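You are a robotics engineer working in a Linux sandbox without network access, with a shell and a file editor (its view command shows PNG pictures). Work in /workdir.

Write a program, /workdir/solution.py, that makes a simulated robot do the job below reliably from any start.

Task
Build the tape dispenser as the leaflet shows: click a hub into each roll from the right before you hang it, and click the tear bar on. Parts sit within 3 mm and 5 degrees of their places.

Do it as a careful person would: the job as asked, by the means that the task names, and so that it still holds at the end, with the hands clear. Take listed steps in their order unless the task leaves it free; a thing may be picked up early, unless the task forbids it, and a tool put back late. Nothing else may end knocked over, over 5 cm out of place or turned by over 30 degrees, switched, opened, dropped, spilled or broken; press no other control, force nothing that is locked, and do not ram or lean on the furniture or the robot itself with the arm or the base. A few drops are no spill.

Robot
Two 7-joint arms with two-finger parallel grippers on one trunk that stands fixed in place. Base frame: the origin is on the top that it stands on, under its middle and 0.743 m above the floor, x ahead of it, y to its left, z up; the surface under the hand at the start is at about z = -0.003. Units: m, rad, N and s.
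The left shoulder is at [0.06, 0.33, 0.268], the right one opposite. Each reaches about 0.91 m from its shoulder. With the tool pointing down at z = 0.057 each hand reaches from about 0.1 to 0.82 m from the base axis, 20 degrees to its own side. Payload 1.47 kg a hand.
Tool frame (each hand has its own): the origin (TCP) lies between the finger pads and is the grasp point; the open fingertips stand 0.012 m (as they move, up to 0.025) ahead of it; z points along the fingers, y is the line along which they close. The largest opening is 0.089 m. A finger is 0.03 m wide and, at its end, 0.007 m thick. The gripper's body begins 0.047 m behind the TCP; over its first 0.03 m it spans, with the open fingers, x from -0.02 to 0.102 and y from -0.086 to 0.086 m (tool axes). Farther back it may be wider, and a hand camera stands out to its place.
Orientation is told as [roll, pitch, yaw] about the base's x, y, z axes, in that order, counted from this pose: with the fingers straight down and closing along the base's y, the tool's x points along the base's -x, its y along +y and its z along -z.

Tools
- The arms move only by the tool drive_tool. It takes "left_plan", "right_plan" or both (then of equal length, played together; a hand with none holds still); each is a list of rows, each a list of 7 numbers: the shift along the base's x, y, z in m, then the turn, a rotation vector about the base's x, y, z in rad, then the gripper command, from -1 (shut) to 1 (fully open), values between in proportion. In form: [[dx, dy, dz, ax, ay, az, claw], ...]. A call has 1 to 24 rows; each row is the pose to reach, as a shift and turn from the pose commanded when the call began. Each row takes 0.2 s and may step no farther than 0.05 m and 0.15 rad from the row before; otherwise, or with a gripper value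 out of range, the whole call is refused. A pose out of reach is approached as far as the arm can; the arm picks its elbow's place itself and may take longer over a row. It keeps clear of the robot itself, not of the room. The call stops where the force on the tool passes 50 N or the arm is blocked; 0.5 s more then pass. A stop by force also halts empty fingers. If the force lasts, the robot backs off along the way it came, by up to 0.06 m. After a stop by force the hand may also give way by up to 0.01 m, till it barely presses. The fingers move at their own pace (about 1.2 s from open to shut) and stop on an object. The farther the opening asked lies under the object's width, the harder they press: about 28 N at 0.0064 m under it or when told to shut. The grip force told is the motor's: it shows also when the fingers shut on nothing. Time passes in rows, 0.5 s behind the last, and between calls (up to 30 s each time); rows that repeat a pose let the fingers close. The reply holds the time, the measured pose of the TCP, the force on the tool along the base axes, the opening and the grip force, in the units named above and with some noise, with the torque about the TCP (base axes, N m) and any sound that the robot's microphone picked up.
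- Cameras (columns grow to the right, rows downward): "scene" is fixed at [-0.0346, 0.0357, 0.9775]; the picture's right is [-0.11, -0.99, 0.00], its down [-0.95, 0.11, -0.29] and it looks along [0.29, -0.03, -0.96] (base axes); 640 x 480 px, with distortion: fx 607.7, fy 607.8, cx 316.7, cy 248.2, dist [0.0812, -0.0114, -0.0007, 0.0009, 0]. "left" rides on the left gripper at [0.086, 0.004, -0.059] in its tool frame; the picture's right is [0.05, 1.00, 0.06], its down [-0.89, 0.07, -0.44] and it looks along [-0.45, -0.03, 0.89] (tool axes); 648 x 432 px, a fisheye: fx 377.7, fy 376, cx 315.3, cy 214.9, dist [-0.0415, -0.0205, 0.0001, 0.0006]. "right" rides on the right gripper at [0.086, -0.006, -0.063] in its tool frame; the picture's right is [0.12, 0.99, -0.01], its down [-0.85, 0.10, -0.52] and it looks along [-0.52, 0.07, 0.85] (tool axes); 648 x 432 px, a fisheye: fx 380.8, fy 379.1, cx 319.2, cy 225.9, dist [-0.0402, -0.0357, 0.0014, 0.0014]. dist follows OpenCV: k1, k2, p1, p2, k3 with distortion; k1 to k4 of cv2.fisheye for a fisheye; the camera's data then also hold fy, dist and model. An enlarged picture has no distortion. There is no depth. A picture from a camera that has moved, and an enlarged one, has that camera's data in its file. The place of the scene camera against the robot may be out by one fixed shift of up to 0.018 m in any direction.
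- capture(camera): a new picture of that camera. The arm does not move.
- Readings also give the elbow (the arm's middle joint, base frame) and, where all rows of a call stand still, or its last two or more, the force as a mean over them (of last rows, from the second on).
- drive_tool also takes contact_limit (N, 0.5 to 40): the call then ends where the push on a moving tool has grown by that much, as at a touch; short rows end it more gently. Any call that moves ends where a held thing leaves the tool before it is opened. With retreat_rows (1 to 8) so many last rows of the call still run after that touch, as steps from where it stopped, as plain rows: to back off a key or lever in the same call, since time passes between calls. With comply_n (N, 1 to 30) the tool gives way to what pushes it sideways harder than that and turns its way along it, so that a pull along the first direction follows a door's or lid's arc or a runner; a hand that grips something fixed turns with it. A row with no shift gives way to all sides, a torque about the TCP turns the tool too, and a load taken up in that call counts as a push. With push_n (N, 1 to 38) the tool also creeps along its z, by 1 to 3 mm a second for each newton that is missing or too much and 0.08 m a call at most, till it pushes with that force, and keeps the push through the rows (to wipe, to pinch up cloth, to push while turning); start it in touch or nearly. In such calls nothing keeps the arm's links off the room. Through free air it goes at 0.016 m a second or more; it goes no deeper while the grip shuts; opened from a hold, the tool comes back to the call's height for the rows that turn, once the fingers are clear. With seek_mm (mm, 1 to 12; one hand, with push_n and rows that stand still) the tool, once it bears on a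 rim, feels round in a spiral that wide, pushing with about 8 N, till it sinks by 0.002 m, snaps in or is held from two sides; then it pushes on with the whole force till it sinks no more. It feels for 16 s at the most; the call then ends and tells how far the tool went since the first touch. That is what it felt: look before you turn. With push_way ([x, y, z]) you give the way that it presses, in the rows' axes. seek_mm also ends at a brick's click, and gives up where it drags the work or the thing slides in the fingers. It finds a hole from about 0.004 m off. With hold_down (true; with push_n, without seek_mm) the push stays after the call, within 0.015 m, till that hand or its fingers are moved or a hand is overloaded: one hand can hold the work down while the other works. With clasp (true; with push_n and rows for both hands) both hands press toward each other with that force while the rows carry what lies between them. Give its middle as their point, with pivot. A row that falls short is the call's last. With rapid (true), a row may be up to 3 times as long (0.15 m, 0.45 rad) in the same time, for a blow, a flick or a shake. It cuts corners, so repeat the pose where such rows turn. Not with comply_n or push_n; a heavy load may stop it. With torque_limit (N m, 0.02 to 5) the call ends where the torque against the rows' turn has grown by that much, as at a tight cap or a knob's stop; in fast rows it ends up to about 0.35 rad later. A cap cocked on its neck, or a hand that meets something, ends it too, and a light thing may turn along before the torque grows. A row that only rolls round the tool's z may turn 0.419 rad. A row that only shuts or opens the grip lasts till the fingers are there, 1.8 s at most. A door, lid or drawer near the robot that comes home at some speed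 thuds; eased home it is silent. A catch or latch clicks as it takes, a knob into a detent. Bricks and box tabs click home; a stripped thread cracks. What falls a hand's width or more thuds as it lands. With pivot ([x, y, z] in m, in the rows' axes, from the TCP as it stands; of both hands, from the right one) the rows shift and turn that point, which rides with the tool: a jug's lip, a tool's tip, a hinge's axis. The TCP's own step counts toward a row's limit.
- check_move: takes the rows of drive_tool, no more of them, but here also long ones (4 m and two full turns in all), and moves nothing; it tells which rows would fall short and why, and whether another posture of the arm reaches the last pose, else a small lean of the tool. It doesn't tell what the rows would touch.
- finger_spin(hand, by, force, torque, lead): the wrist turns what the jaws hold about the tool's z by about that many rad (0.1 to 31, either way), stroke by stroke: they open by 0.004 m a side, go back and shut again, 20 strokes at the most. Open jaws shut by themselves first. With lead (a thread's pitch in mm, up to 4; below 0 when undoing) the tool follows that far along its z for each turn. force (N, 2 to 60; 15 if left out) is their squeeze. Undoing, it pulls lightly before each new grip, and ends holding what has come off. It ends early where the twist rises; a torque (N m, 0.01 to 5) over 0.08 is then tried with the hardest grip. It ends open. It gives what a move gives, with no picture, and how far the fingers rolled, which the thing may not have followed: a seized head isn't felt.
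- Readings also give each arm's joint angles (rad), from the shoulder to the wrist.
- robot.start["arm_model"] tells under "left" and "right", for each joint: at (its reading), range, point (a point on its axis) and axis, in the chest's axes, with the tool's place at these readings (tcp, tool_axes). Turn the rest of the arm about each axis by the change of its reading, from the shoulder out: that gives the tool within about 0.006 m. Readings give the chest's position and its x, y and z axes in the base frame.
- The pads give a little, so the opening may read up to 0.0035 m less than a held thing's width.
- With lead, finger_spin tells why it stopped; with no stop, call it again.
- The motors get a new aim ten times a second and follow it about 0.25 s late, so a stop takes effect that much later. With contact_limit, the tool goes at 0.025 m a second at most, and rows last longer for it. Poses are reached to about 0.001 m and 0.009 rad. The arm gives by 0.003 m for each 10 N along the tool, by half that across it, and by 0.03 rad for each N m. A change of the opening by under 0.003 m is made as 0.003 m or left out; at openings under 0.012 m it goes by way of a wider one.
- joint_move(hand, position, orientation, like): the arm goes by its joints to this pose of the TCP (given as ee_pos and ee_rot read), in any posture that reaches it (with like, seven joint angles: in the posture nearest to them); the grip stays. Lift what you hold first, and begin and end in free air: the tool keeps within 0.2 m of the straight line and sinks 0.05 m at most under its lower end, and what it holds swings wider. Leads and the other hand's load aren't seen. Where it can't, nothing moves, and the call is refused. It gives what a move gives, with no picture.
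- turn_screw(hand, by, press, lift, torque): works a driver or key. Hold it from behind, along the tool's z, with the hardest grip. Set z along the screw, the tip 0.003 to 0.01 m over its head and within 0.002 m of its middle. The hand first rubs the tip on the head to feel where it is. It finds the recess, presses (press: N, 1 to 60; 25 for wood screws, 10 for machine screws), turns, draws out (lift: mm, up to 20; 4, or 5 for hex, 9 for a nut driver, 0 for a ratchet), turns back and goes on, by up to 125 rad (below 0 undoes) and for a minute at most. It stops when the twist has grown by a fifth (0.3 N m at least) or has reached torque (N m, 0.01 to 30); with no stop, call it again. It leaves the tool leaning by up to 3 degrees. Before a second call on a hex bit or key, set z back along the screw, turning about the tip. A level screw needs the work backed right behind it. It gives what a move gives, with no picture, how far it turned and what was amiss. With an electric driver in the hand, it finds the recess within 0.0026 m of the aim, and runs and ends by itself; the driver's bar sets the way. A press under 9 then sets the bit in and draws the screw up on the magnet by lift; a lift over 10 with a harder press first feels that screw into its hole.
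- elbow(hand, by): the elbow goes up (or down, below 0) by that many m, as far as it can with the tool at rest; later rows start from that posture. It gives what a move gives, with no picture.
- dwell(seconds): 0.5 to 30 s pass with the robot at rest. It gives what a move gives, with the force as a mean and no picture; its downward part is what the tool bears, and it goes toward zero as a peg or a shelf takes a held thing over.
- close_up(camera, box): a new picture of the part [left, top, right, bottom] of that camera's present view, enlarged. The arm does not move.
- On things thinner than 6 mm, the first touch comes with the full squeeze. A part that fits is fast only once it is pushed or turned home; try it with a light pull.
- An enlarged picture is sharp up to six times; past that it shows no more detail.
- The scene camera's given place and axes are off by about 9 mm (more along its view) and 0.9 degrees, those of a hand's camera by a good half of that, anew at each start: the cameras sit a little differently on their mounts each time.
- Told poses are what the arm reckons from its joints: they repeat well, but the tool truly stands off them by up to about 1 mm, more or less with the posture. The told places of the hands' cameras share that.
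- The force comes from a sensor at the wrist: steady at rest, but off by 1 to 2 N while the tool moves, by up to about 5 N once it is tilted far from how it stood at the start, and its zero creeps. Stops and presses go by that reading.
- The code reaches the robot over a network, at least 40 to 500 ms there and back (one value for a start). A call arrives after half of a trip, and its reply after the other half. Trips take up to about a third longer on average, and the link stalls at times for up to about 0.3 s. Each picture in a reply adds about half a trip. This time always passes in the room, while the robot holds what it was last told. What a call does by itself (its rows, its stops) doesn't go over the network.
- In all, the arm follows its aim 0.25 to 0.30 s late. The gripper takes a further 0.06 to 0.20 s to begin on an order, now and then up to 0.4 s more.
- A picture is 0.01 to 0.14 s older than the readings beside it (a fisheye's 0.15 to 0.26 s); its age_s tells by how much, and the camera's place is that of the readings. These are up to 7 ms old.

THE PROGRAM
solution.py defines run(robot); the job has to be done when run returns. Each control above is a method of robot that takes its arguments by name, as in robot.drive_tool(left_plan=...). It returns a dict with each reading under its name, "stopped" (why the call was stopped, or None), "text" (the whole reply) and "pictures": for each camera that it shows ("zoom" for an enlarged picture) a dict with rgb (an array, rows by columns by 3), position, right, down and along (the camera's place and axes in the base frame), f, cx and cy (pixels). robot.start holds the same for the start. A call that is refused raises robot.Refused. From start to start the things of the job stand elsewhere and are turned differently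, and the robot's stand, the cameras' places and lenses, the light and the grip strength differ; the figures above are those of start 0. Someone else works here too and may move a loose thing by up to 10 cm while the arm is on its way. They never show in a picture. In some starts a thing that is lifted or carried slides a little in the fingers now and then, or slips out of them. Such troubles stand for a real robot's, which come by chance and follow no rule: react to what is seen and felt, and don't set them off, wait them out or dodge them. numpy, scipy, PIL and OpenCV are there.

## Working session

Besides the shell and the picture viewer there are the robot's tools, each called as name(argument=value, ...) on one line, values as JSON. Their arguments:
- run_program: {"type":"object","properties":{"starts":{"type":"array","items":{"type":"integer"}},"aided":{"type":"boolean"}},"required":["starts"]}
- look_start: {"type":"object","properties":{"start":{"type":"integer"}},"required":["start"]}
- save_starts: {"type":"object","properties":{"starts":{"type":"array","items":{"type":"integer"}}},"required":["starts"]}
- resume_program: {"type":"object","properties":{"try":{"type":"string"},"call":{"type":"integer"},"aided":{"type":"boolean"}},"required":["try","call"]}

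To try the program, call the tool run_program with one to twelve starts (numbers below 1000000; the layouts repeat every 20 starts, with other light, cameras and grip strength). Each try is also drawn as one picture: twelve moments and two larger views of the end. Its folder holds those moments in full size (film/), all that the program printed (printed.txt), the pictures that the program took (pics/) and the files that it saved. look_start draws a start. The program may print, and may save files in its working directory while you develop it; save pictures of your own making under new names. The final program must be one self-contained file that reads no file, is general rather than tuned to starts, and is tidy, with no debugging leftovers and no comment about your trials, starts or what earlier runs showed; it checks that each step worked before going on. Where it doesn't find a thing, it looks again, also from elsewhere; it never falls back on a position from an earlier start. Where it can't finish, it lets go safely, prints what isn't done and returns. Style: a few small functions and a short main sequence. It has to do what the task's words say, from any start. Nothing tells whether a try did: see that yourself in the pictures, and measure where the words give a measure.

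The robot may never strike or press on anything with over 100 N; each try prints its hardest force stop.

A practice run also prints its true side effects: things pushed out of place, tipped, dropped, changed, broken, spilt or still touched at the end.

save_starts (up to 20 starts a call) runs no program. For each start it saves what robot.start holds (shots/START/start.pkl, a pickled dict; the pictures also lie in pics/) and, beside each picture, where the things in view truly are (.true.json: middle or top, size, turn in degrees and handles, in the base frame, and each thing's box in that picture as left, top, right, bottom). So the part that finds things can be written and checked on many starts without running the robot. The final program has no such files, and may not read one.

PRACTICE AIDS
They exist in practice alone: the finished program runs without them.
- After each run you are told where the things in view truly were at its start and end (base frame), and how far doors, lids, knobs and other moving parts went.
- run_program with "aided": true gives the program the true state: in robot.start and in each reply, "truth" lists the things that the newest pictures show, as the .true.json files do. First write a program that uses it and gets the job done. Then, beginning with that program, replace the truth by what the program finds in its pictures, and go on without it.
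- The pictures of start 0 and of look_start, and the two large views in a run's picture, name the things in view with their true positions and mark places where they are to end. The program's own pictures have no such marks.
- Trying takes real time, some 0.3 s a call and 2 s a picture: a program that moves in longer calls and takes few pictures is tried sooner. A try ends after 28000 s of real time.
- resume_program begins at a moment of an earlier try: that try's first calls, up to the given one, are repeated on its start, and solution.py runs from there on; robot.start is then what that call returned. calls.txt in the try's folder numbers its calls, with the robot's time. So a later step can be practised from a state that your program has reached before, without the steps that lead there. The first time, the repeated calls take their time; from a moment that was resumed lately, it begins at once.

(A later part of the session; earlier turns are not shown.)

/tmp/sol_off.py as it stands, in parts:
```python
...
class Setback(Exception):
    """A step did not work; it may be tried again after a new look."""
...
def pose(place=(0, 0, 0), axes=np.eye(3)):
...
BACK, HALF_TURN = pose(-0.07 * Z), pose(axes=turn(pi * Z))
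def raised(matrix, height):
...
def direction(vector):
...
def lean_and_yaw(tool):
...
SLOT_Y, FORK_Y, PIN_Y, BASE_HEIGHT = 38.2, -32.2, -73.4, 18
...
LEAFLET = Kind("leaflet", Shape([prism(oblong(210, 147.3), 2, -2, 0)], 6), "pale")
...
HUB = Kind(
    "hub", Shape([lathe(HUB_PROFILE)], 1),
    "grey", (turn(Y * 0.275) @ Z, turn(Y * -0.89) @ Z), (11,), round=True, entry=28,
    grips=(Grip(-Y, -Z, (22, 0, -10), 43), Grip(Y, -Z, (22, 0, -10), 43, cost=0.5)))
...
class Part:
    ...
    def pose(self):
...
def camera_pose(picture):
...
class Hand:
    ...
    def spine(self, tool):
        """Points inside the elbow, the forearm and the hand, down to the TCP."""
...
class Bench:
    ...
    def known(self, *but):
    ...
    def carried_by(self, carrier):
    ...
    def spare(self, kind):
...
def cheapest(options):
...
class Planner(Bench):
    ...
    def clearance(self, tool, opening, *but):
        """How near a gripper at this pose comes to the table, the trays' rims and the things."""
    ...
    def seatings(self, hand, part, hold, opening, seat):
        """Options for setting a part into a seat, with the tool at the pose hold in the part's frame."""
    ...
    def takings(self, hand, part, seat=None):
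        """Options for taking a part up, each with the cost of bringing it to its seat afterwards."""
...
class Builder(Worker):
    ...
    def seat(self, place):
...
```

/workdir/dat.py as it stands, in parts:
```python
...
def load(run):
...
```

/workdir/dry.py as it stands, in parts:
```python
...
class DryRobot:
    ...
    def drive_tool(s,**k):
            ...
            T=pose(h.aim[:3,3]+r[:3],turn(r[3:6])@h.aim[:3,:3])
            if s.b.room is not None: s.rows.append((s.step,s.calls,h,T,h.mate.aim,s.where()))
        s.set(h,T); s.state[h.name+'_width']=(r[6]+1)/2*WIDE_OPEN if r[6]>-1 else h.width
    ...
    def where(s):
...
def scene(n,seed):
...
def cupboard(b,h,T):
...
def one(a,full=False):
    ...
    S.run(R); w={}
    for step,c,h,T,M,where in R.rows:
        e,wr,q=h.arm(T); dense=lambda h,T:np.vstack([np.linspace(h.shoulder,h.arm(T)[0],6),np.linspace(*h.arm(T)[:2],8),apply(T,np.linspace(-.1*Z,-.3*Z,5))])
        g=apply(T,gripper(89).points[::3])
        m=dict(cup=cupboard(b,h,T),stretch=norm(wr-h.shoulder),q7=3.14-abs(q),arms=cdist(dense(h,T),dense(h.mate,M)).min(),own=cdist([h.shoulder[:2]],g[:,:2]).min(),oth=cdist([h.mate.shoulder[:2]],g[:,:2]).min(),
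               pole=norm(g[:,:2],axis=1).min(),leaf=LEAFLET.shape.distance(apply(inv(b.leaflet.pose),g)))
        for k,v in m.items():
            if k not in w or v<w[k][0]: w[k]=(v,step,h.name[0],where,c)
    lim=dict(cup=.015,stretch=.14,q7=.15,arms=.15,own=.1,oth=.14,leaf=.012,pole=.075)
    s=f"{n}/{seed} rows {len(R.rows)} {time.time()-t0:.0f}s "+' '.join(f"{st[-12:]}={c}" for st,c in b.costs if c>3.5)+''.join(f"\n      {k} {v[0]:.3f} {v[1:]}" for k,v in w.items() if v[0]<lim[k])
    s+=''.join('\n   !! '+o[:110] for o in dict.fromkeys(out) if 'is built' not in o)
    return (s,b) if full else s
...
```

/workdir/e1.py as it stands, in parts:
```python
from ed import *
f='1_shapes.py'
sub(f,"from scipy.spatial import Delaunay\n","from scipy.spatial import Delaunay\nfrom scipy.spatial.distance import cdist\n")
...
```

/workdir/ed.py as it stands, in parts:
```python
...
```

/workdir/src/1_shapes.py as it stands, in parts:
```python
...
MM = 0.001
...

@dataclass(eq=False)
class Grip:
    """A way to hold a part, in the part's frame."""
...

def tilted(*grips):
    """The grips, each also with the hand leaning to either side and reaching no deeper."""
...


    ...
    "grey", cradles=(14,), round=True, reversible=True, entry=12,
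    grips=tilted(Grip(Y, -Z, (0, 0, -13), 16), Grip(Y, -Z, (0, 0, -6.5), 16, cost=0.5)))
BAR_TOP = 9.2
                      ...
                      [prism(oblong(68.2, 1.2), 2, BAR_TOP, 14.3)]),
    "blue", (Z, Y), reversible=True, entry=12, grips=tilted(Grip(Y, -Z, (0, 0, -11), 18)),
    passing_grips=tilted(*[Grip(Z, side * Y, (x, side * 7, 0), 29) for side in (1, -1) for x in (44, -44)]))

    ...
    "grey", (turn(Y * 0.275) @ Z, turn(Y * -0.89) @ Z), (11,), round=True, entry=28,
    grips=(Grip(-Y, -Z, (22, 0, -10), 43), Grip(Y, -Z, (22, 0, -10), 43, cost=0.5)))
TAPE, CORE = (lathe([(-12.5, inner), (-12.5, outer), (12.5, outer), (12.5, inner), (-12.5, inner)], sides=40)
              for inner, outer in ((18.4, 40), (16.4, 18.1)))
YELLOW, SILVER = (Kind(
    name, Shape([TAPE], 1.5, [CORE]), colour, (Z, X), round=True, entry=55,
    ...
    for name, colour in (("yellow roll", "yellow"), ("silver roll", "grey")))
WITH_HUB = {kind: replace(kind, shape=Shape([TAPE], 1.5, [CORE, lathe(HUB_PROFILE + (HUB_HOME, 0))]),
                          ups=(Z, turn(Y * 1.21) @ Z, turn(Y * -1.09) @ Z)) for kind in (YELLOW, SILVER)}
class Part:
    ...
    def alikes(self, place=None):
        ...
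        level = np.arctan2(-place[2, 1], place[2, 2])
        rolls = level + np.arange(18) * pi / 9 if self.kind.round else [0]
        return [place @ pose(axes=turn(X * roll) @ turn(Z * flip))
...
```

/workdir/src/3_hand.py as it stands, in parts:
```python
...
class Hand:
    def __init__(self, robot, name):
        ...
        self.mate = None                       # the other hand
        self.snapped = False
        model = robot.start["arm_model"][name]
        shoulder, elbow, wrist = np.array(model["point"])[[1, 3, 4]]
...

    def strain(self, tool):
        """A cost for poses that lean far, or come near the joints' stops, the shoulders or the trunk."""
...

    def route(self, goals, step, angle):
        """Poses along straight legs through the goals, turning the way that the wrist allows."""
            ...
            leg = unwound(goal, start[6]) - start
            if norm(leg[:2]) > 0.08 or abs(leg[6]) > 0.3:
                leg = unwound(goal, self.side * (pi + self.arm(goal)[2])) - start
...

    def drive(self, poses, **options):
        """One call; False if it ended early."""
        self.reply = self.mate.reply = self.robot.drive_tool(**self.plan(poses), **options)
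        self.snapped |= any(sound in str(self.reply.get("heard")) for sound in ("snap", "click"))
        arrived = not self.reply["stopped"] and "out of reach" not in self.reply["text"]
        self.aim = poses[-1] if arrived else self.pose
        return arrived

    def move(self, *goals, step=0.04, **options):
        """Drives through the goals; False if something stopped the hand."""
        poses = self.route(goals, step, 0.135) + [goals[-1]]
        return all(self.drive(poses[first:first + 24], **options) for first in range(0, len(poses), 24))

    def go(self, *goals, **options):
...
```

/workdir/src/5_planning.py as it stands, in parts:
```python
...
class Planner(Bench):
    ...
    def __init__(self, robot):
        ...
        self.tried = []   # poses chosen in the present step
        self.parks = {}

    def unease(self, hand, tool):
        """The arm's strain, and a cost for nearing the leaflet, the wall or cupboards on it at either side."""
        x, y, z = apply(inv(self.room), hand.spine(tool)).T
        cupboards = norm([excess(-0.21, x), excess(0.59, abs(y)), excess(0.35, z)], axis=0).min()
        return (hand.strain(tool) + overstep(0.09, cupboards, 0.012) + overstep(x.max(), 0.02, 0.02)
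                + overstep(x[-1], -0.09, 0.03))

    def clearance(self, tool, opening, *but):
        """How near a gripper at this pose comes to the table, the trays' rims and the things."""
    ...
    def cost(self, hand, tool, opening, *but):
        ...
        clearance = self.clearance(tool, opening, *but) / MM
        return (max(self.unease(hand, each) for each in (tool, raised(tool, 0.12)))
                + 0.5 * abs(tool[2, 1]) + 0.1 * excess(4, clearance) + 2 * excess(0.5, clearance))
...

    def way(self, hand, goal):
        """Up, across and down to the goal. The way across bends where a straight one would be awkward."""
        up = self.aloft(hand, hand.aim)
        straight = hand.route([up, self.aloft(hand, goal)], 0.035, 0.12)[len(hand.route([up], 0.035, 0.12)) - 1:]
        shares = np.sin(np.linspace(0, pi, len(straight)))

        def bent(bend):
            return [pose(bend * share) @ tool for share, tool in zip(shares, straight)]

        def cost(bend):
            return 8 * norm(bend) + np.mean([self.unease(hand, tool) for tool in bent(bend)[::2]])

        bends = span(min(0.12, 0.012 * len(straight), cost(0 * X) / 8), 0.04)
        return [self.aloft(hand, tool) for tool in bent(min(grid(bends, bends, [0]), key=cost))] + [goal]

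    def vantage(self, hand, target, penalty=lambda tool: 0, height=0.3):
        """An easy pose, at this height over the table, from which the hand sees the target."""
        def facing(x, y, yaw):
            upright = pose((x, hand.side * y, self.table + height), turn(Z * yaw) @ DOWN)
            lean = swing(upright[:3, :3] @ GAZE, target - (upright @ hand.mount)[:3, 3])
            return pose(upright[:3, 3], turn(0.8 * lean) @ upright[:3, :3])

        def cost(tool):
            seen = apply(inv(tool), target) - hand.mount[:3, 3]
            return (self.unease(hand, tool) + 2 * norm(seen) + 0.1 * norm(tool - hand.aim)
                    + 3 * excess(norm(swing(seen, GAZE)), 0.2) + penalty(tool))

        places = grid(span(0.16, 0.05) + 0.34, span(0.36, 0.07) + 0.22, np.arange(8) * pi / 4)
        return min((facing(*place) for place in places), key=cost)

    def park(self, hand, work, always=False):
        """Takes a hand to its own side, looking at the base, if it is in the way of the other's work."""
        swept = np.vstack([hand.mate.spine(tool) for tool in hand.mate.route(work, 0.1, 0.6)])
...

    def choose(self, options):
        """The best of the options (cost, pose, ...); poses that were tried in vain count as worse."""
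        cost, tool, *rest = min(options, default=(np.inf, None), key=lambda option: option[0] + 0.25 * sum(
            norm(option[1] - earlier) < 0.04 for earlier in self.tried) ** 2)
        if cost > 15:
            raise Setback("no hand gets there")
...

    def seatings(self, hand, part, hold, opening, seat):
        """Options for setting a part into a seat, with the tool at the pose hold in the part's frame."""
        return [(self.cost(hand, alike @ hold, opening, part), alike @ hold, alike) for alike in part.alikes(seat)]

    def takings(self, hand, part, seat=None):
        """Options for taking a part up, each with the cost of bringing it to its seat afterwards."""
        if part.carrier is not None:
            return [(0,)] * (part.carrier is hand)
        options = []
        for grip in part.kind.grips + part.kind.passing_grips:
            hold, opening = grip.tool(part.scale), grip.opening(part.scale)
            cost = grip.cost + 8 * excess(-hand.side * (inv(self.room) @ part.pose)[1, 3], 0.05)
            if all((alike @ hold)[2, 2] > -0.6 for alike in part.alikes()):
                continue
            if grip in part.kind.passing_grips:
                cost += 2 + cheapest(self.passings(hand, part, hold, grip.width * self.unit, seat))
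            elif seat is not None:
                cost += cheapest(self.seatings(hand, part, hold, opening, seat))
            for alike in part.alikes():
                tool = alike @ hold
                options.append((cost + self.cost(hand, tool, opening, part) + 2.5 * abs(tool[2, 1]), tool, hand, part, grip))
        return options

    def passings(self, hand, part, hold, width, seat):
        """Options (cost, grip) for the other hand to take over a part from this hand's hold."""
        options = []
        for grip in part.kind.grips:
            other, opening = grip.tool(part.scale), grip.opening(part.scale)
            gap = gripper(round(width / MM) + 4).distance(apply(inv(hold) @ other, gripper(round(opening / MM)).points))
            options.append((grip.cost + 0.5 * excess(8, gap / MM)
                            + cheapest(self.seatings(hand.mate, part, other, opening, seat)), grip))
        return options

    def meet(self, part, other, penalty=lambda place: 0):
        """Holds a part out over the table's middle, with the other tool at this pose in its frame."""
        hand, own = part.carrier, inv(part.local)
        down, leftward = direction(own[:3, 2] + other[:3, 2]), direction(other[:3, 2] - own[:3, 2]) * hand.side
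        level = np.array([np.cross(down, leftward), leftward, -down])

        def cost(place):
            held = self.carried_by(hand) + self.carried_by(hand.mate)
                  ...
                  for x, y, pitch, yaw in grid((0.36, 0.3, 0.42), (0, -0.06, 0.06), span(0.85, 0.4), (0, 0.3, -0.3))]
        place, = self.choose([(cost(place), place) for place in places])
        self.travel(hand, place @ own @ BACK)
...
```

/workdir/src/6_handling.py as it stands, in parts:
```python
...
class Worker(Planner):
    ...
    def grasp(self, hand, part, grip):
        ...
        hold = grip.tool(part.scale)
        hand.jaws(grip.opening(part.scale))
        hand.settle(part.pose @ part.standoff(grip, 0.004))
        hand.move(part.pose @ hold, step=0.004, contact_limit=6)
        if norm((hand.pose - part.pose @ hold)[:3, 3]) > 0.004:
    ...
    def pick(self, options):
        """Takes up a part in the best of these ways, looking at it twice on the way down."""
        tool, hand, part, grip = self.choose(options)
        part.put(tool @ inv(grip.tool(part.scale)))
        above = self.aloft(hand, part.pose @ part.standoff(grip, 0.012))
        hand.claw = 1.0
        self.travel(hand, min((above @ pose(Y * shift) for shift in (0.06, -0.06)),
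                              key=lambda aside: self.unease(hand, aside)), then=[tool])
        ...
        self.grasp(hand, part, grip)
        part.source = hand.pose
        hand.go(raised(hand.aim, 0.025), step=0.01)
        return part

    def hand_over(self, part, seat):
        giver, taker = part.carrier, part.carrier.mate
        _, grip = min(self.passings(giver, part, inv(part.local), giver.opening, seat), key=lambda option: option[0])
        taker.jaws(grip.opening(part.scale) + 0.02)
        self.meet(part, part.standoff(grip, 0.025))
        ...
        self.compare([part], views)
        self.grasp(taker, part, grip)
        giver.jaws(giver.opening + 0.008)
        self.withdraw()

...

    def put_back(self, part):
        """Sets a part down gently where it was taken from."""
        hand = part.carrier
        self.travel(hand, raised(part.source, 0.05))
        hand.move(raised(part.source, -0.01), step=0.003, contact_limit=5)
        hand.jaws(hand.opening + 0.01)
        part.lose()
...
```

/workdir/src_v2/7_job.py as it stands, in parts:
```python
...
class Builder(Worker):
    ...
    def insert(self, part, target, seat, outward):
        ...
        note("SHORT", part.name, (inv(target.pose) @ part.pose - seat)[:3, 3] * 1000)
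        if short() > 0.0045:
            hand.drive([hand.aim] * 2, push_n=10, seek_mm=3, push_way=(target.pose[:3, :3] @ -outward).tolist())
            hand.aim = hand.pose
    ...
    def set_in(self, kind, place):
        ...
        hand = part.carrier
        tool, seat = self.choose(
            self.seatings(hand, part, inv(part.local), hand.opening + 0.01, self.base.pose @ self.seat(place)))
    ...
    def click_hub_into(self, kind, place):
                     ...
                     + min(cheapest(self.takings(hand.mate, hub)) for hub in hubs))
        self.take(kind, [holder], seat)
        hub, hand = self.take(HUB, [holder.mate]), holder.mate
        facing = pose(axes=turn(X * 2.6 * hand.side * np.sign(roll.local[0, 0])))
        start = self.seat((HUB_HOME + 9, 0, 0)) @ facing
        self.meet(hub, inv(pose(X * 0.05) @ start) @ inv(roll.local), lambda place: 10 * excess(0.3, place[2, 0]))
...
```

```bash
cd /workdir; python - <<'E'
from ed import *
between('3_hand.py','    def strain(self','    def route(','''    def strain(self, tool, opening=None):
        """A cost for poses that lean far, or come near the joints' stops, the shoulders or the trunk."""
        _, wrist, roll = self.arm(tool)
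        points = apply(tool, gripper(round((opening or self.opening) / MM)).points[::5])
        gaps = cdist(points[:, :2], [self.shoulder[:2], self.mate.shoulder[:2], (0, 0)])
        wanted = np.where(points[:, 2:] < 0.18, (0.09, 0.09, 0.1), (0.1, 0.14, 0.05))
        return (1 + tool[2, 2] + overstep(abs(roll), 2.55, 0.2) + overstep((wanted - gaps).max(), 0, 0.01)
                + overstep(abs(norm(wrist - self.shoulder) - 0.385), 0.215, 0.018))

''')
sub('5_planning.py',"def unease(self, hand, tool):","def unease(self, hand, tool, opening=None):")
sub('5_planning.py',"return (hand.strain(tool) + overstep(0.09","return (hand.strain(tool, opening) + overstep(0.09")
sub('5_planning.py',"max(self.unease(hand, each) for each in (tool, raised","max(self.unease(hand, each, opening) for each in (tool, raised")
sub('6_handling.py','''        above = self.aloft(hand, part.pose @ part.standoff(grip, 0.012))
        hand.claw = 1.0
''','''        hand.jaws(grip.opening(part.scale))
        above = self.aloft(hand, part.pose @ part.standoff(grip, 0.012))
''')
sub('6_handling.py','''        hand.jaws(grip.opening(part.scale))
        hand.settle(''','''        hand.settle(''')
sub('6_handling.py',"taker.jaws(grip.opening(part.scale) + 0.02)","taker.jaws(grip.opening(part.scale))")
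between('1_shapes.py','def tilted(','@dataclass(eq=False)\nclass Kind','''def tilted(*grips, rise=0):
    """The grips, each also with the hand leaning to either side; with rise, the fingers reach no deeper."""
    return tuple(replace(grip, approach=turn(grip.closing * tilt) @ grip.approach,
                         tips=grip.tips - grip.approach * rise * abs(np.sin(tilt)),
                         cost=grip.cost + abs(tilt) + tilt ** 2)
                 for grip in grips for tilt in span(0.75, 0.25))


''')
sub('1_shapes.py',"Grip(Y, -Z, (0, 0, -6.5), 16, cost=0.5)))","Grip(Y, -Z, (0, 0, -6.5), 16, cost=0.5), rise=13))")
sub('1_shapes.py',"tilted(Grip(Y, -Z, (0, 0, -11), 18))","tilted(Grip(Y, -Z, (0, 0, -11), 18), rise=13)")
sub('1_shapes.py',"for x in (44, -44)]))","for x in (44, -44)], rise=13))")
between('1_shapes.py','YELLOW, SILVER = (Kind(','WITH_HUB =','''ROLL_GRIPS = tuple(grip for grip in tilted(Grip(-Y, -Z, (0, 0, -12), 80), Grip(Y, -Z, (0, 0, -12), 80, cost=0.7))
                   if grip.closing[1] > 0 or grip.approach[0] > -0.3)   # else the camera is in the hub's way
YELLOW, SILVER = (Kind(name, Shape([TAPE], 1.5, [CORE]), colour, (Z, X), round=True, entry=55, grips=ROLL_GRIPS)
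                  for name, colour in (("yellow roll", "yellow"), ("silver roll", "grey")))
''')
sub('7_job.py','''        if short() > 0.0045:
            hand.drive''','''        if short() > 0.0065:
            hand.drive''')
sub('7_job.py',"if short() > 0.0045:","if short() > 0.0065:")
sub('/workdir/dry.py',"s.where()))","s.where(),h.opening))")
sub('/workdir/dry.py',"M,where in","M,where,op in")
sub('/workdir/dry.py',"gripper(89).points[::3]","gripper(round(op/MM)).points[::3]")
sub('/workdir/dry.py',"own=.1,oth=.14","own=.078,oth=.09")
E
time python dry.py | grep -v "s $"
```

```text
   !! hub of the yellow roll:Setback: no hand gets there.
   !! hub of the yellow roll:Not done: hub of the yellow roll, yellow roll, hub of the silver roll, silver roll
      pole 0.056 ('guide roller', 'l', '', 93)
6/0 rows 1695 12s tear bar=4.5
      pole 0.036 ('hub of the yellow roll', 'l', 'pick', 114)
9/0 rows 1668 13s  yellow roll=14.1
      cup -0.020 ('silver roll', 'r', 'finish/park', 216)
      pole 0.045 ('silver roll', 'r', 'finish/park', 216)
10/0 rows 1532 12s  yellow roll=5.1
      pole 0.062 ('guide roller', 'l', '', 94)
real	2m8.155s
user	4m6.683s
sys	0m0.161s
```

```bash
cd /workdir; cat > t1.py <<'E'
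from dry import *
def detail(n,kind,k=1):
    b=scene(n,0)
    for p in b.spare(kind):
      for h in b.hands:
        for c,T,_,_,g in sorted(b.takings(h,p),key=lambda o:o[0])[:k]:
            e,w,q=h.arm(T); posts = np.array([h.shoulder[:2], h.mate.shoulder[:2], (0, 0)])
            print(n,p.name,p.pose[:2,3],h.name,round(c,1),'strain',round(h.strain(T),1),'un',round(b.unease(h,raised(T,.12)),1),'s %.3f q7 %.1f'%(norm(w-h.shoulder),q),cdist(posts, apply(T, gripper(89).points[::5])[:, :2]).min(1),'clear %.1f'%(1000*b.clearance(T,g.opening(p.scale),p)),lean_and_yaw(T)[0][:2],
             'seat',[round(cheapest(b.seatings(h,p,g.tool(p.scale),.089,b.base.pose@b.seat((x,SLOT_Y,51)))),1) for x in (-45.8,40.8)] if kind is not HUB else '')
detail(1,HUB);detail(1,YELLOW,3);detail(1,SILVER);detail(9,HUB);detail(9,YELLOW,2);detail(9,SILVER,2)
E
python t1.py | sed 's/np.float64//g'
```

```text
1 hub [ 0.327 -0.438] left 32.3 strain 23.5 un 28.8 s 0.686 q7 -0.3 [0.703 0.131 0.408] clear 8.0 [-0.024 -0.348] seat 
1 hub [ 0.327 -0.438] right 0.0 strain 0.0 un 0.0 s 0.207 q7 -1.8 [0.195 0.691 0.443] clear 3.9 [ 0. -0.] seat 
1 hub [ 0.209 -0.431] left 48.8 strain 32.2 un 54.3 s 0.678 q7 -0.3 [0.699 0.087 0.396] clear 8.0 [ 0. -0.] seat 
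1 hub [ 0.209 -0.431] right 1.6 strain 0.1 un 0.1 s 0.185 q7 1.4 [0.113 0.71  0.413] clear 8.0 [0.024 0.348] seat 
1 yellow roll [ 0.214 -0.323] left 23.2 strain 0.2 un 14.8 s 0.516 q7 -0.9 [0.515 0.102 0.292] clear -1.6 [-0.492  0.345] seat [(0.3), (15.4)]
1 yellow roll [ 0.214 -0.323] left 26.9 strain 0.3 un 14.4 s 0.487 q7 -1.3 [0.458 0.102 0.259] clear -3.3 [-0.747  0.32 ] seat [(5.9), (14.7)]
1 yellow roll [ 0.214 -0.323] left 30.8 strain 0.3 un 27.7 s 0.476 q7 -1.5 [0.432 0.088 0.2  ] clear 8.0 [-0.749  0.039] seat [(5.9), (14.7)]
1 yellow roll [ 0.214 -0.323] right 3.8 strain 1.4 un 1.8 s 0.189 q7 2.8 [0.088 0.432 0.2  ] clear 8.0 [-0.749  0.039] seat [(4.0), (11.8)]
1 yellow roll [ 0.214 -0.323] right 5.5 strain 3.8 un 4.1 s 0.141 q7 2.5 [0.08  0.485 0.227] clear 8.0 [-0.499  0.026] seat [(0.3), (4.3)]
1 yellow roll [ 0.214 -0.323] right 7.4 strain 0.2 un 0.2 s 0.205 q7 2.2 [0.102 0.515 0.292] clear -1.6 [-0.492  0.345] seat [(0.3), (4.3)]
1 silver roll [ 0.333 -0.331] left 1.6 strain 0.0 un 0.1 s 0.584 q7 2.6 [0.592 0.188 0.365] clear 8.0 [-0.249  0.017] seat [(0.3), (2.3)]
1 silver roll [ 0.333 -0.331] right 0.0 strain 0.0 un 0.0 s 0.198 q7 -1.5 [0.186 0.615 0.392] clear 8.0 [ 0. -0.] seat [(0.2), (0.2)]
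9 hub [ 0.175 -0.22 ] left 2.9 strain 1.0 un 1.0 s 0.470 q7 2.4 [0.462 0.13  0.188] clear 7.1 [ 0. -0.] seat 
9 hub [ 0.175 -0.22 ] right 15.4 strain 1.9 un 2.3 s 0.148 q7 2.3 [0.085 0.496 0.217] clear 8.0 [0.18  0.299] seat 
9 hub [ 0.079 -0.16 ] left 2.2 strain 1.7 un 0.3 s 0.397 q7 2.5 [0.379 0.135 0.087] clear 7.1 [ 0. -0.] seat 
9 hub [ 0.079 -0.16 ] right 35.0 strain 2.7 un 1.8 s 0.142 q7 -1.0 [0.132 0.411 0.133] clear -13.7 [0.36  0.598] seat 
9 yellow roll [ 0.13  -0.074] left 7.7 strain 4.6 un 1.1 s 0.270 q7 -2.3 [0.235 0.229 0.079] clear 8.0 [-0.643  0.386] seat [(0.5), (38.3)]
9 yellow roll [ 0.13  -0.074] left 10.8 strain 0.5 un 0.3 s 0.326 q7 -1.5 [0.319 0.196 0.094] clear -2.6 [-0.272  0.536] seat [(0.1), (0.7)]
9 yellow roll [ 0.13  -0.074] right 12.6 strain 12.5 un 0.9 s 0.257 q7 0.2 [0.242 0.296 0.065] clear 8.0 [-0.214  0.129] seat [(0.0), (8.6)]
9 yellow roll [ 0.13  -0.074] right 13.9 strain 3.0 un 4.7 s 0.318 q7 2.9 [0.196 0.319 0.094] clear -2.6 [-0.272  0.536] seat [(0.1), (0.9)]
9 silver roll [ 0.227 -0.133] left 1.1 strain 0.0 un 0.0 s 0.416 q7 2.3 [0.417 0.21  0.177] clear 8.0 [ 0. -0.] seat [(0.0), (0.6)]
9 silver roll [ 0.227 -0.133] left 1.5 strain 0.0 un 0.0 s 0.380 q7 1.9 [0.389 0.24  0.177] clear 8.0 [-0.214  0.129] seat [(0.0), (4.6)]
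9 silver roll [ 0.227 -0.133] right 2.1 strain 0.1 un 0.8 s 0.275 q7 -0.6 [0.241 0.42  0.204] clear 8.0 [-0.043  0.424] seat [(0.0), (8.6)]
9 silver roll [ 0.227 -0.133] right 3.2 strain 0.1 un 1.2 s 0.275 q7 2.6 [0.179 0.423 0.204] clear 8.0 [-0.043  0.424] seat [(0.0), (0.0)]
```

```bash
cd /workdir; python - <<'E'
from ed import *
sub('1_shapes.py',"np.arange(18) * pi / 9","np.arange(36) * pi / 18")
sub('1_shapes.py','''    grips=(Grip(-Y, -Z, (22, 0, -10), 43), Grip(Y, -Z, (22, 0, -10), 43, cost=0.5)))''',
'''    grips=(Grip(-Y, -Z, (22, 0, -10), 43), Grip(Y, -Z, (22, 0, -10), 43, cost=0.5)),
    passing_grips=tuple(Grip(*np.array([side * Y, -Z, (-14, 0, -9)]) @ turn(X * pi * 7 / 9), 31.5)
                        for side in (1, -1)))''')
between('5_planning.py','    def seatings(','    def meet(','''    def seatings(self, hand, part, hold, opening, seat):
        """Options for setting a part into a seat, with the tool at the pose hold in the part's frame."""
        if seat is None:
            return [(0,)]
        return [(self.cost(hand, alike @ hold, opening, part), alike @ hold, alike) for alike in part.alikes(seat)]

    def takings(self, hand, part, seat=None):
        """Options for getting a part into this hand, each with the cost of setting it in afterwards."""
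        if part.carrier is not None:
            return [(0,)] * ((part.carrier is hand) != (part.grip in part.kind.passing_grips))
        options, alikes = [], part.alikes()
        for grip in part.kind.grips + part.kind.passing_grips:
            hold, opening = grip.tool(part.scale), grip.opening(part.scale)
            tools = [alike @ hold for alike in alikes if (alike @ hold)[2, 2] < -0.6]
            if not tools:
                continue
            if grip in part.kind.grips:
                picker, cost = hand, cheapest(self.seatings(hand, part, hold, opening, seat))
            else:
                picker, cost = hand.mate, 2 + cheapest(self.passings(hand, part, hold, grip.width * self.unit, seat))
            cost += grip.cost + 6 * len(self.carried_by(picker))
            cost += 4 * excess(-picker.side * (inv(self.room) @ part.pose)[1, 3], 0.05)
            options += [(cost + self.cost(picker, tool, opening, part) + 2.5 * abs(tool[2, 1]), tool, picker, part, grip)
                        for tool in tools]
        return options

    def passings(self, hand, part, hold, width, seat):
        """Options (cost, grip) for this hand to take over a part from the other's hold."""
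        options = []
        for grip in part.kind.grips:
            own, opening = grip.tool(part.scale), grip.opening(part.scale)
            gap = gripper(round(width / MM) + 4).distance(apply(inv(hold) @ own, gripper(round(opening / MM)).points))
            options.append((grip.cost + 0.5 * excess(8, gap / MM)
                            + cheapest(self.seatings(hand, part, own, opening, seat)), grip))
        return options

    def free_spot(self, part):
        """The tool's pose for setting a held part down clear of all things and of their holders."""
        hand, things = part.carrier, self.known(part, self.leaflet)
        taken = np.array([thing.pose[:2, 3] for thing in things] + self.vacated)
        radii = np.array([thing.kind.shape.radius for thing in things] + [0.04] * len(self.vacated))
        tools = [pose((x, hand.side * y, self.table + 0.03), turn(Z * yaw) @ DOWN)
                 for x, y, yaw in grid(span(0.18, 0.03) + 0.33, span(0.3, 0.03) + 0.15, (1.2, 2.8, 4.4))]
        return min(tools, key=lambda tool: self.cost(hand, tool, WIDE_OPEN, part)
                   + overstep(radii + part.kind.shape.radius, norm(taken - tool[:2, 3], axis=1), 0.02))

''')
sub('5_planning.py','''        self.parks = {}
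''','''        self.vacated = []  # places that parts were taken from
        self.parks = {}
''')
sub('5_planning.py',"if cost > 15:","if cost > 20:")
sub('5_planning.py',"overstep(0.09, cupboards, 0.012)","overstep(0.09 + 0.02 * hand.bumps, cupboards, 0.012)")
sub('6_handling.py','''        part.put(tool @ inv(grip.tool(part.scale)))
''','''        part.put(tool @ inv(grip.tool(part.scale)))
        for other in self.carried_by(hand):
            self.put_back(other)
''')
sub('6_handling.py','''        part.source = hand.pose
''','''        part.source = hand.pose
        self.vacated.append(part.pose[:2, 3])
''')
sub('6_handling.py',"self.passings(giver, part,","self.passings(taker, part,")
sub('6_handling.py','''        self.grasp(taker, part, grip)
''','''        self.grasp(taker, part, grip)
        part.source = None
''')
between('6_handling.py','    def put_back(','        hand.jaws(hand.opening + 0.01)','''    def put_back(self, part):
        """Sets a part down gently, if possible where it was taken from."""
        hand, low = part.carrier, self.free_spot(part) if part.source is None else part.source
        self.travel(hand, raised(low, 0.05))
        hand.move(raised(low, -0.02), step=0.003, contact_limit=5)
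''')
sub('7_job.py','''        self.take(kind, [holder], seat)
        hub, hand = self.take(HUB, [holder.mate]), holder.mate
''','''        hub, hand = self.take(HUB, [holder.mate]), holder.mate
        self.take(kind, [holder], seat)
''')
sub('3_hand.py','''        self.snapped = False
''','''        self.snapped, self.bumps = False, 0
''')
between('3_hand.py','    def drive(self','    def move(','''    def drive(self, poses, **options):
        """One call; False if it ended early. An arm that meets the room backs off the way it came."""
        self.reply = self.mate.reply = self.robot.drive_tool(**self.plan(poses), **options)
        self.snapped |= any(sound in str(self.reply.get("heard")) for sound in ("snap", "click"))
        arrived = not self.reply["stopped"] and "out of reach" not in self.reply["text"]
        came, self.aim = [self.aim, *poses], poses[-1] if arrived else self.pose
        passed = np.argmin([norm(each - self.pose) for each in came])
        if "outside" in str(self.reply["stopped"]) and passed and self.bumps < TRIES:
            self.bumps += 1
            self.move(*came[passed - 1::-1][:3])
        return arrived

''')
E
time python dry.py "[0,1]" "[1,9,10,15,6]"
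```

```text
1/0 rows 1809 16s  yellow roll=4.3  yellow roll=4.3  silver roll=3.6
      pole 0.025 ('yellow roll', 'r', '', 182)
9/0 rows 1656 14s  yellow roll=6.6
      cup -0.020 ('silver roll', 'r', 'finish/park', 214)
      pole 0.034 ('hub of the silver roll', 'l', 'pick', 167)
10/0 rows 1679 14s 
15/0 rows 1685 14s 
6/0 rows 1733 14s tear bar=4.5
1/1 rows 1834 15s  yellow roll=4.3  silver roll=3.9
      pole 0.010 ('silver roll', 'l', 'finish/park', 241)
9/1 rows 1759 16s tear bar=3.7  yellow roll=4.2
      cup -0.021 ('hub of the yellow roll', 'r', 'pick', 175)
      pole 0.063 ('tear bar', 'l', 'pick/park', 95)
10/1 rows 1693 15s  yellow roll=4.3  yellow roll=3.7
      pole 0.053 ('hub of the silver roll', 'r', 'pick', 173)
15/1 rows 1815 15s 
6/1 rows 1614 14s 
real	1m14.792s
user	2m27.492s
sys	0m0.092s
```

```bash
cd /workdir; cat > t1.py <<'E'
from dry import *
def ray(run,k,px):
    f=sorted(glob.glob(f'runs/{run}/pics/*left.json'))[1:][k]; c=json.load(open(f)); c=c.get('camera',c)
    K=np.array([[c['f'],0,c['cx']],[0,c['fy'],c['cy']],[0,0,1]])
    u=cv2.fisheye.undistortPoints(np.array([[px]],float),K,np.array(c['dist']))[0,0]
    P=camera_pose(c); return P[:3,3],direction(P[:3,:3]@np.r_[u,1])
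for k,px in ((0,(580,235)),(0,(606,20)),(1,(487,340)),(1,(632,40)),(2,(644,215)),(0,(492,250)),(0,(492,268)),(0,(515,345))):
    o,d=ray('023_start3',k,px); print(o-d*o[1]/d[1])
for a,c0 in (((9,0),214),((9,1),175)):
    sys.stdout=open('/dev/null','w'); s,b=one(a,True); sys.stdout=sys.__stdout__
    for step,c,h,T,M,where,op in [r for r in b.left.robot.rows if abs(r[1]-c0)<=1 and r[2] is b.right][::3]:
        print(c,T[:3,3],lean_and_yaw(T)[0][:2],'%.2f cup %.3f un %.1f'%(lean_and_yaw(T)[1],cupboard(b,h,T),b.unease(h,T)))
E
python t1.py | sed 's/np.float64//g'
```

```text
[-0.096  0.     0.134]
[-0.099  0.     0.488]
[-0.014  0.     0.176]
[-0.115  0.     0.772]
[-0.072  0.     0.567]
[0.095 0.    0.117]
[0.084 0.    0.092]
[-0.05   0.    -0.068]
213 [0.16  0.046 0.142] [ 0.129 -0.214] -2.60 cup 0.082 un 0.2
214 [0.188 0.049 0.147] [ 0.151 -0.198] -2.69 cup 0.086 un 0.0
214 [0.265 0.053 0.16 ] [ 0.219 -0.147] -2.96 cup 0.099 un 0.0
214 [0.313 0.039 0.173] [ 0.287 -0.097] 3.05 cup 0.090 un 0.0
214 [ 0.321 -0.003  0.186] [ 0.356 -0.047] 2.78 cup 0.047 un 0.1
214 [ 0.292 -0.069  0.199] [0.424 0.004] 2.50 cup -0.020 un 32.8
215 [ 0.24  -0.15   0.212] [0.492 0.054] 2.23 cup 0.081 un 0.1
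174 [0.19  0.15  0.152] [0.2  0.15] 2.21 cup 0.188 un 0.0
174 [0.241 0.153 0.159] [0.211 0.197] 2.52 cup 0.207 un 0.0
174 [0.277 0.143 0.165] [0.222 0.244] 2.83 cup 0.211 un 0.1
174 [0.29  0.109 0.172] [0.232 0.292] -3.14 cup 0.189 un 0.1
174 [0.273 0.046 0.178] [0.243 0.339] -2.83 cup 0.133 un 0.1
175 [ 0.231 -0.044  0.185] [0.253 0.387] -2.52 cup 0.038 un 0.1
175 [ 0.191 -0.115  0.189] [0.261 0.418] -2.31 cup -0.021 un 34.3
175 [ 0.159 -0.17   0.192] [0.266 0.442] -2.16 cup 0.037 un 1.2
175 [ 0.148 -0.189  0.193] [0.268 0.45 ] -2.11 cup 0.063 un 0.1
176 [ 0.193 -0.216  0.132] [0.268 0.45 ] -2.11 cup 0.041 un 0.7
176 [ 0.193 -0.216  0.071] [0.268 0.45 ] -2.11 cup 0.017 un 6.2
```

```bash
cd /workdir; python - <<'E'
from ed import *
sub('5_planning.py',"excess(-0.21, x)","excess(-0.38, x)")
sub('3_hand.py',"self.mate.shoulder[:2], (0, 0)])","self.mate.shoulder[:2], (0.01, 0)])")
sub('3_hand.py',"(0.1, 0.14, 0.05)","(0.1, 0.14, 0.02)")
sub('/workdir/dry.py',"pole=norm(g[:,:2],axis=1).min()","pole=norm(g[g[:,2]<.15,:2],axis=1).min(initial=1)")
E
time python dry.py "[0,2]" | grep -v "s $"
```

```text
1/0 rows 1787 16s  yellow roll=4.3  yellow roll=5.2  silver roll=3.6
3/0 rows 1629 15s  silver roll=4.0
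6/0 rows 1733 13s tear bar=4.5
      stretch 0.096 ('hub of the yellow roll', 'r', 'meet', 137)
      own 0.057 ('hub of the silver roll', 'r', 'pick/park', 167)
7/0 rows 1711 14s  silver roll=3.6
9/0 rows 1655 13s  yellow roll=15.5
      cup -0.018 ('silver roll', 'r', 'finish/park', 214)
13/0 rows 1717 13s  silver roll=3.9  yellow roll=4.0
      arms 0.145 ('hub of the yellow roll', 'l', 'pick/park', 182)
16/0 rows 1796 13s  silver roll=4.1  yellow roll=4.1
1/2 rows 1811 14s  yellow roll=4.3
      q7 0.023 ('yellow roll', 'l', '', 168)
3/2 rows 1713 13s  yellow roll=3.8  silver roll=3.8
      q7 0.077 ('yellow roll', 'l', '', 152)
7/2 rows 1736 15s  silver roll=4.0
9/2 rows 1820 14s  yellow roll=3.7  yellow roll=8.8
      cup -0.029 ('hub of the yellow roll', 'r', 'pick/park', 174)
      arms 0.135 ('hub of the silver roll', 'l', 'pick', 121)
      leaf 0.001 ('yellow roll', 'r', 'finish/park', 231)
      leaf -0.001 ('hub of the silver roll', 'l', 'meet', 137)
13/2 rows 1753 13s  yellow roll=4.3  silver roll=4.3
17/2 rows 1755 12s  silver roll=3.6
      q7 0.002 ('yellow roll', 'l', '', 213)
19/2 rows 1694 14s  silver roll=3.7
real	4m35.161s
user	9m5.067s
sys	0m0.174s
```

```bash
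cd /workdir; cat > t2.py <<'E'
from dry import *
def go(arg):
    a,c0=arg
    sys.stdout=open('/dev/null','w'); s,b=one(a,True); sys.stdout=sys.__stdout__
    H=[r for r in b.left.robot.rows if r[1]==c0][0]; out=[f'{a} mate {H[4][:3,3]}']
    rows=[r for r in b.left.robot.rows if abs(r[1]-c0)<=2 and r[2] is H[2] and r[5]==H[5]]
    for step,c,h,T,M,where,op in rows[:-1:6]+rows[-1:]:
        out.append(f"{c} {T[:3,3]} {lean_and_yaw(T)[0][:2]} "+'%.2f cup %.3f un %.1f q7 %.2f'%(lean_and_yaw(T)[1],cupboard(b,h,T),b.unease(h,T),h.arm(T)[2]))
    return '\n'.join(out)
with Pool(2) as p:
    for s in p.imap(go,eval(sys.argv[1])): print(s)
E
python t2.py "[((6,0),137),((9,0),214),((17,2),213),((9,2),137)]"
```

```text
(6, 0) mate [0.34  0.29  0.216]
136 [ 0.19  -0.57   0.216] [ 1.11 -0.41] -2.67 cup 0.186 un 0.6 q7 -1.95
136 [ 0.209 -0.476  0.223] [ 1.146 -0.45 ] -2.84 cup 0.167 un 1.8 q7 -1.77
136 [ 0.255 -0.308  0.228] [ 1.177 -0.484] -2.97 cup 0.146 un 10.1 q7 -1.41
137 [ 0.297 -0.163  0.231] [ 1.195 -0.504] -3.05 cup 0.152 un 18.2 q7 -0.76
137 [0.346 0.    0.235] [ 1.214 -0.524] -3.14 cup 0.231 un 0.8 q7 -1.28
137 [0.346 0.    0.235] [ 1.214 -0.524] -3.14 cup 0.231 un 0.8 q7 -1.28
(9, 0) mate [0.24  0.29  0.212]
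214 [0.16  0.046 0.142] [ 0.129 -0.214] -2.60 cup 0.082 un 0.0 q7 1.01
214 [0.314 0.046 0.173] [ 0.443 -0.131] -2.62 cup 0.082 un 0.1 q7 0.20
214 [ 0.286 -0.117  0.2  ] [ 0.718 -0.059] -2.64 cup 0.058 un 56.5 q7 -0.49
215 [ 0.24  -0.22   0.212] [ 0.835 -0.028] -2.65 cup 0.088 un 0.3 q7 -0.94
(17, 2) mate [ 0.29  -0.29   0.212]
213 [0.34  0.035 0.196] [-1.297 -0.253] 0.61 cup 0.685 un 1.7 q7 2.74
213 [0.328 0.027 0.194] [-1.178 -0.229] 0.02 cup 0.674 un 0.6 q7 2.31
213 [0.315 0.02  0.192] [-1.058 -0.206] -0.57 cup 0.661 un 0.5 q7 1.91
214 [0.303 0.013 0.189] [-0.938 -0.183] -1.16 cup 0.648 un 0.4 q7 1.59
214 [0.291 0.005 0.187] [-0.818 -0.159] -1.74 cup 0.634 un 0.3 q7 1.33
215 [ 0.278 -0.002  0.184] [-0.699 -0.136] -2.33 cup 0.619 un 0.2 q7 1.10
215 [ 0.266 -0.009  0.182] [-0.579 -0.113] -2.92 cup 0.604 un 0.2 q7 0.80
215 [ 0.256 -0.015  0.18 ] [-0.479 -0.093] 2.88 cup 0.591 un 0.1 q7 0.50
(9, 2) mate [ 0.222 -0.121  0.064]
137 [0.29  0.29  0.212] [-0.355  0.202] -2.31 cup 0.660 un 0.1 q7 0.64
137 [0.293 0.283 0.217] [-0.54   0.239] -1.78 cup 0.651 un 0.2 q7 1.04
137 [0.296 0.277 0.222] [-0.725  0.277] -1.25 cup 0.654 un 0.3 q7 1.47
138 [0.299 0.27  0.227] [-0.91   0.314] -0.72 cup 0.666 un 0.4 q7 1.92
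138 [0.302 0.263 0.232] [-1.095  0.352] -0.19 cup 0.686 un 0.6 q7 2.38
139 [0.305 0.259 0.235] [-1.218  0.377] 0.16 cup 0.702 un 1.2 q7 2.69
```

```bash
cd /workdir; python - <<'E'
from ed import *
between('5_planning.py','    def unease(','    def clearance(','''    def unease(self, hand, tool, opening=None):
        """The arm's strain, and a cost for nearing the leaflet, the wall or cupboards on it at either side."""
        x, y, z = apply(inv(self.room), np.vstack([hand.shoulder, hand.spine(tool)])).T
        before = excess(-0.23, np.maximum(x, x[0]))   # an arm that stands beside one cannot reach round it
        cupboards = norm([before, excess(0.59, abs(y)), excess(0.35, z)], axis=0)[1:].min()
        return (hand.strain(tool, opening) + overstep(0.09 + 0.02 * hand.bumps, cupboards, 0.012)
                + overstep(abs(y).max(), 0.55, 0.1) + overstep(x.max(), 0.02, 0.02) + overstep(x[-1], -0.1, 0.025))

''')
sub('/workdir/dry.py','''f"\\n      {k} {v[0]:.3f}''','''f"\\n   {n}/{seed} {k} {v[0]:.3f}''')
sub('/workdir/dry.py','c>3.5','c>5')
E
time python dry.py "[0,2]" | grep -v "s $"
```

```text
1/0 rows 1790 14s  yellow roll=5.2
9/0 rows 1676 13s  yellow roll=15.5
   9/0 cup -0.017 ('silver roll', 'r', 'finish/park', 214)
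   9/0 arms 0.124 ('hub of the silver roll', 'l', 'pick', 167)
   2/2 q7 0.023 ('yellow roll', 'l', '', 169)
   3/2 q7 0.077 ('yellow roll', 'l', '', 152)
9/2 rows 1831 13s  yellow roll=8.8
   9/2 cup -0.029 ('hub of the yellow roll', 'r', 'pick/park', 176)
   9/2 arms 0.135 ('hub of the silver roll', 'l', 'pick', 121)
   11/2 leaf -0.001 ('hub of the silver roll', 'l', 'meet', 134)
   18/2 q7 0.002 ('yellow roll', 'l', '', 210)
real	4m27.236s
user	8m48.540s
sys	0m0.121s
```

```bash
cd /workdir; sed -i 's/rows\[:-1:6\]/rows[:-1:5]/' t2.py; python t2.py "[((9,0),214),((9,2),176),((18,2),210),((11,2),134)]"
```

```text
(9, 0) mate [0.24  0.29  0.212]
214 [0.16  0.046 0.142] [ 0.129 -0.214] -2.60 cup 0.082 un 0.0 q7 1.01
214 [0.303 0.029 0.169] [ 0.359 -0.15 ] -2.93 cup 0.069 un 0.1 q7 0.63
214 [ 0.314 -0.088  0.191] [ 0.543 -0.099] 3.09 cup -0.005 un 39.4 q7 0.30
215 [ 0.273 -0.209  0.204] [ 0.658 -0.067] 2.92 cup 0.104 un 38.5 q7 -0.01
215 [ 0.24  -0.29   0.212] [ 0.727 -0.047] 2.82 cup 0.045 un 0.3 q7 -0.34
(9, 2) mate [0.19  0.57  0.212]
175 [0.148 0.107 0.142] [-0.24   0.069] -1.85 cup 0.205 un 1.5 q7 0.06
175 [0.248 0.095 0.158] [-0.019  0.043] -2.22 cup 0.172 un 0.0 q7 0.20
175 [0.309 0.045 0.174] [0.203 0.017] -2.58 cup 0.110 un 0.0 q7 0.29
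176 [ 0.312 -0.063  0.19 ] [ 0.424 -0.01 ] -2.95 cup -0.017 un 22.4 q7 0.23
176 [ 0.265 -0.22   0.206] [ 0.645 -0.036] 2.96 cup 0.092 un 56.6 q7 -0.08
176 [ 0.24  -0.29   0.212] [ 0.734 -0.046] 2.82 cup 0.045 un 0.3 q7 -0.34
(18, 2) mate [ 0.24  -0.22   0.212]
210 [0.295 0.046 0.195] [-1.314 -0.142] -0.31 cup 0.720 un 0.8 q7 1.96
210 [0.314 0.033 0.186] [-0.809 -0.087] -0.25 cup 0.676 un 1.5 q7 2.77
210 [0.332 0.019 0.176] [-0.303 -0.033] -0.20 cup 0.617 un 0.8 q7 -2.72
211 [0.343 0.012 0.17 ] [ 0. -0.] -0.17 cup 0.574 un 0.0 q7 -2.46
(11, 2) mate [ 0.407 -0.248  0.246]
132 [0.385 0.011 0.203] [-0.668  0.328] -2.98 cup 0.718 un 0.3 q7 0.27
132 [ 0.4   -0.014  0.197] [-0.765  0.392] 2.82 cup 0.701 un 0.3 q7 -0.27
132 [ 0.416 -0.039  0.192] [-0.861  0.456] 2.34 cup 0.682 un 0.4 q7 -0.80
133 [ 0.432 -0.064  0.187] [-0.958  0.52 ] 1.86 cup 0.664 un 0.5 q7 -1.33
133 [ 0.448 -0.089  0.181] [-1.054  0.584] 1.37 cup 0.645 un 0.6 q7 -1.83
133 [ 0.464 -0.114  0.176] [-1.151  0.648] 0.89 cup 0.626 un 0.8 q7 -2.33
136 [ 0.462 -0.138  0.164] [-1.189  0.673] 0.70 cup 0.606 un 0.8 q7 -2.53
136 [ 0.437 -0.183  0.153] [-1.189  0.673] 0.70 cup 0.568 un 0.8 q7 -2.54
```

```bash
cd /workdir; python - <<'E'
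from ed import *
sub('3_hand.py',"or abs(leg[6]) > 0.3","or norm(leg[3:]) > 0.3")
between('5_planning.py','        return (hand.strain(tool, opening) + overstep(0.09','    def clearance(','''        leaflet = LEAFLET.shape.distance(apply(inv(self.leaflet.pose) @ tool, gripper(89).points[::5]))
        return (hand.strain(tool, opening) + overstep(0.09 + 0.02 * hand.bumps, cupboards, 0.012)
                + overstep(abs(y).max(), 0.55, 0.1) + overstep(x.max(), 0.02, 0.02)
                + overstep(x[-1], -0.12, 0.04) + overstep(0.02, leaflet, 0.005))

''')
between('5_planning.py','    def way(','    def vantage(','''    def way(self, hand, goal):
        """Up, across and down to the goal. The way across bends where a straight one would be awkward."""
        up = self.aloft(hand, hand.aim)
        straight = hand.route([up, self.aloft(hand, goal)], 0.035, 0.12)[len(hand.route([up], 0.035, 0.12)) - 1:]
        shares = np.sin(np.linspace(0, pi, len(straight)))

        def bent(bend):
            return [pose(bend * share) @ tool for share, tool in zip(shares, straight)]

        def cost(bend):
            return 8 * norm(bend) + np.mean([self.unease(hand, tool) for tool in bent(bend)[::2]])

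        bends = span(min(0.12, 0.012 * len(straight), cost(0 * X) / 8), 0.04)
        return [self.aloft(hand, tool) for tool in bent(min(grid(bends, bends, [0]), key=cost))] + [goal]

    def choose(self, options):
        """The best of the options (cost, hand, pose, ...), counting the way there and earlier tries."""
        least, best = 25, None
        for cost, hand, tool, *rest in sorted(options, key=lambda option: option[0])[:60]:
            cost += 0.25 * sum(norm(tool - earlier) < 0.04 for earlier in self.tried) ** 2
            if cost < least - 0.1:
                first, *later = (self.unease(hand, each) for each in self.way(hand, tool))
                cost += excess(max(later), max(first, later[-1], 1))
                if cost < least:
                    least, best = cost, (hand, tool, *rest)
        if best is None:
            raise Setback("no hand gets there")
        note("chose", least, best[0].name, best[1][:3, 3], *lean_and_yaw(best[1]))
        self.tried.append(best[1])
        return best

''')
between('5_planning.py','''    def choose(self, options):
        """The best of the options (cost, pose''','    def seatings(','')
sub('5_planning.py',"return min((facing(*place) for place in places), key=cost)","return self.choose([(cost(tool), hand, tool) for tool in (facing(*place) for place in places)])[1]")
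sub('5_planning.py',"opening, part), alike @ hold, alike)","opening, part), hand, alike @ hold, alike)")
sub('5_planning.py',"tool, picker, part, grip)","picker, tool, part, grip)")
sub('5_planning.py',"place, = self.choose([(cost(place), place) for place in places])","*_, place = self.choose([(cost(place), hand, place @ own @ BACK, place) for place in places])")
sub('6_handling.py',"tool, hand, part, grip = self.choose","hand, tool, part, grip = self.choose")
sub('7_job.py',"tool, seat = self.choose(","_, tool, seat = self.choose(")
E
time python dry.py "[0,2]" "[1,2,3,6,9,11,18]"; python dry.py "[1,3,4]" "[9]"
```

```text
1/0 rows 1787 16s  yellow roll=5.2
2/0 rows 1650 17s 
3/0 rows 1636 15s 
6/0 rows 1705 14s 
9/0 rows 1716 22s  yellow roll=6.6  yellow roll=15.5  silver roll=9.0
   9/0 arms 0.039 ('hub of the silver roll', 'l', 'pick', 178)
11/0 rows 1742 14s 
18/0 rows 1646 15s 
1/2 rows 1696 16s 
2/2 rows 1849 18s 
3/2 rows 1760 15s 
6/2 rows 1743 15s 
9/2 rows 1906 19s  silver roll=8.9  yellow roll=6.9  yellow roll=8.8
   9/2 arms 0.031 ('hub of the silver roll', 'l', 'pick', 133)
11/2 rows 1685 14s 
18/2 rows 1749 15s 
9/1 rows 1753 24s tear bar=7.9 tear bar=5.5  silver roll=6.9  yellow roll=10.9  yellow roll=7.8
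   9/1 arms 0.026 ('hub of the yellow roll', 'l', 'pick', 179)
9/3 rows 1652 26s  silver roll=9.3  yellow roll=6.3  yellow roll=9.6 yellow roll=5.7
   9/3 arms 0.139 ('hub of the silver roll', 'l', 'pick', 115)
9/4 rows 1751 23s tear bar=5.3  silver roll=8.0  yellow roll=6.5  yellow roll=5.1
   9/4 arms 0.076 ('hub of the silver roll', 'l', 'pick', 124)
real	1m58.942s
user	3m45.506s
sys	0m0.069s
```

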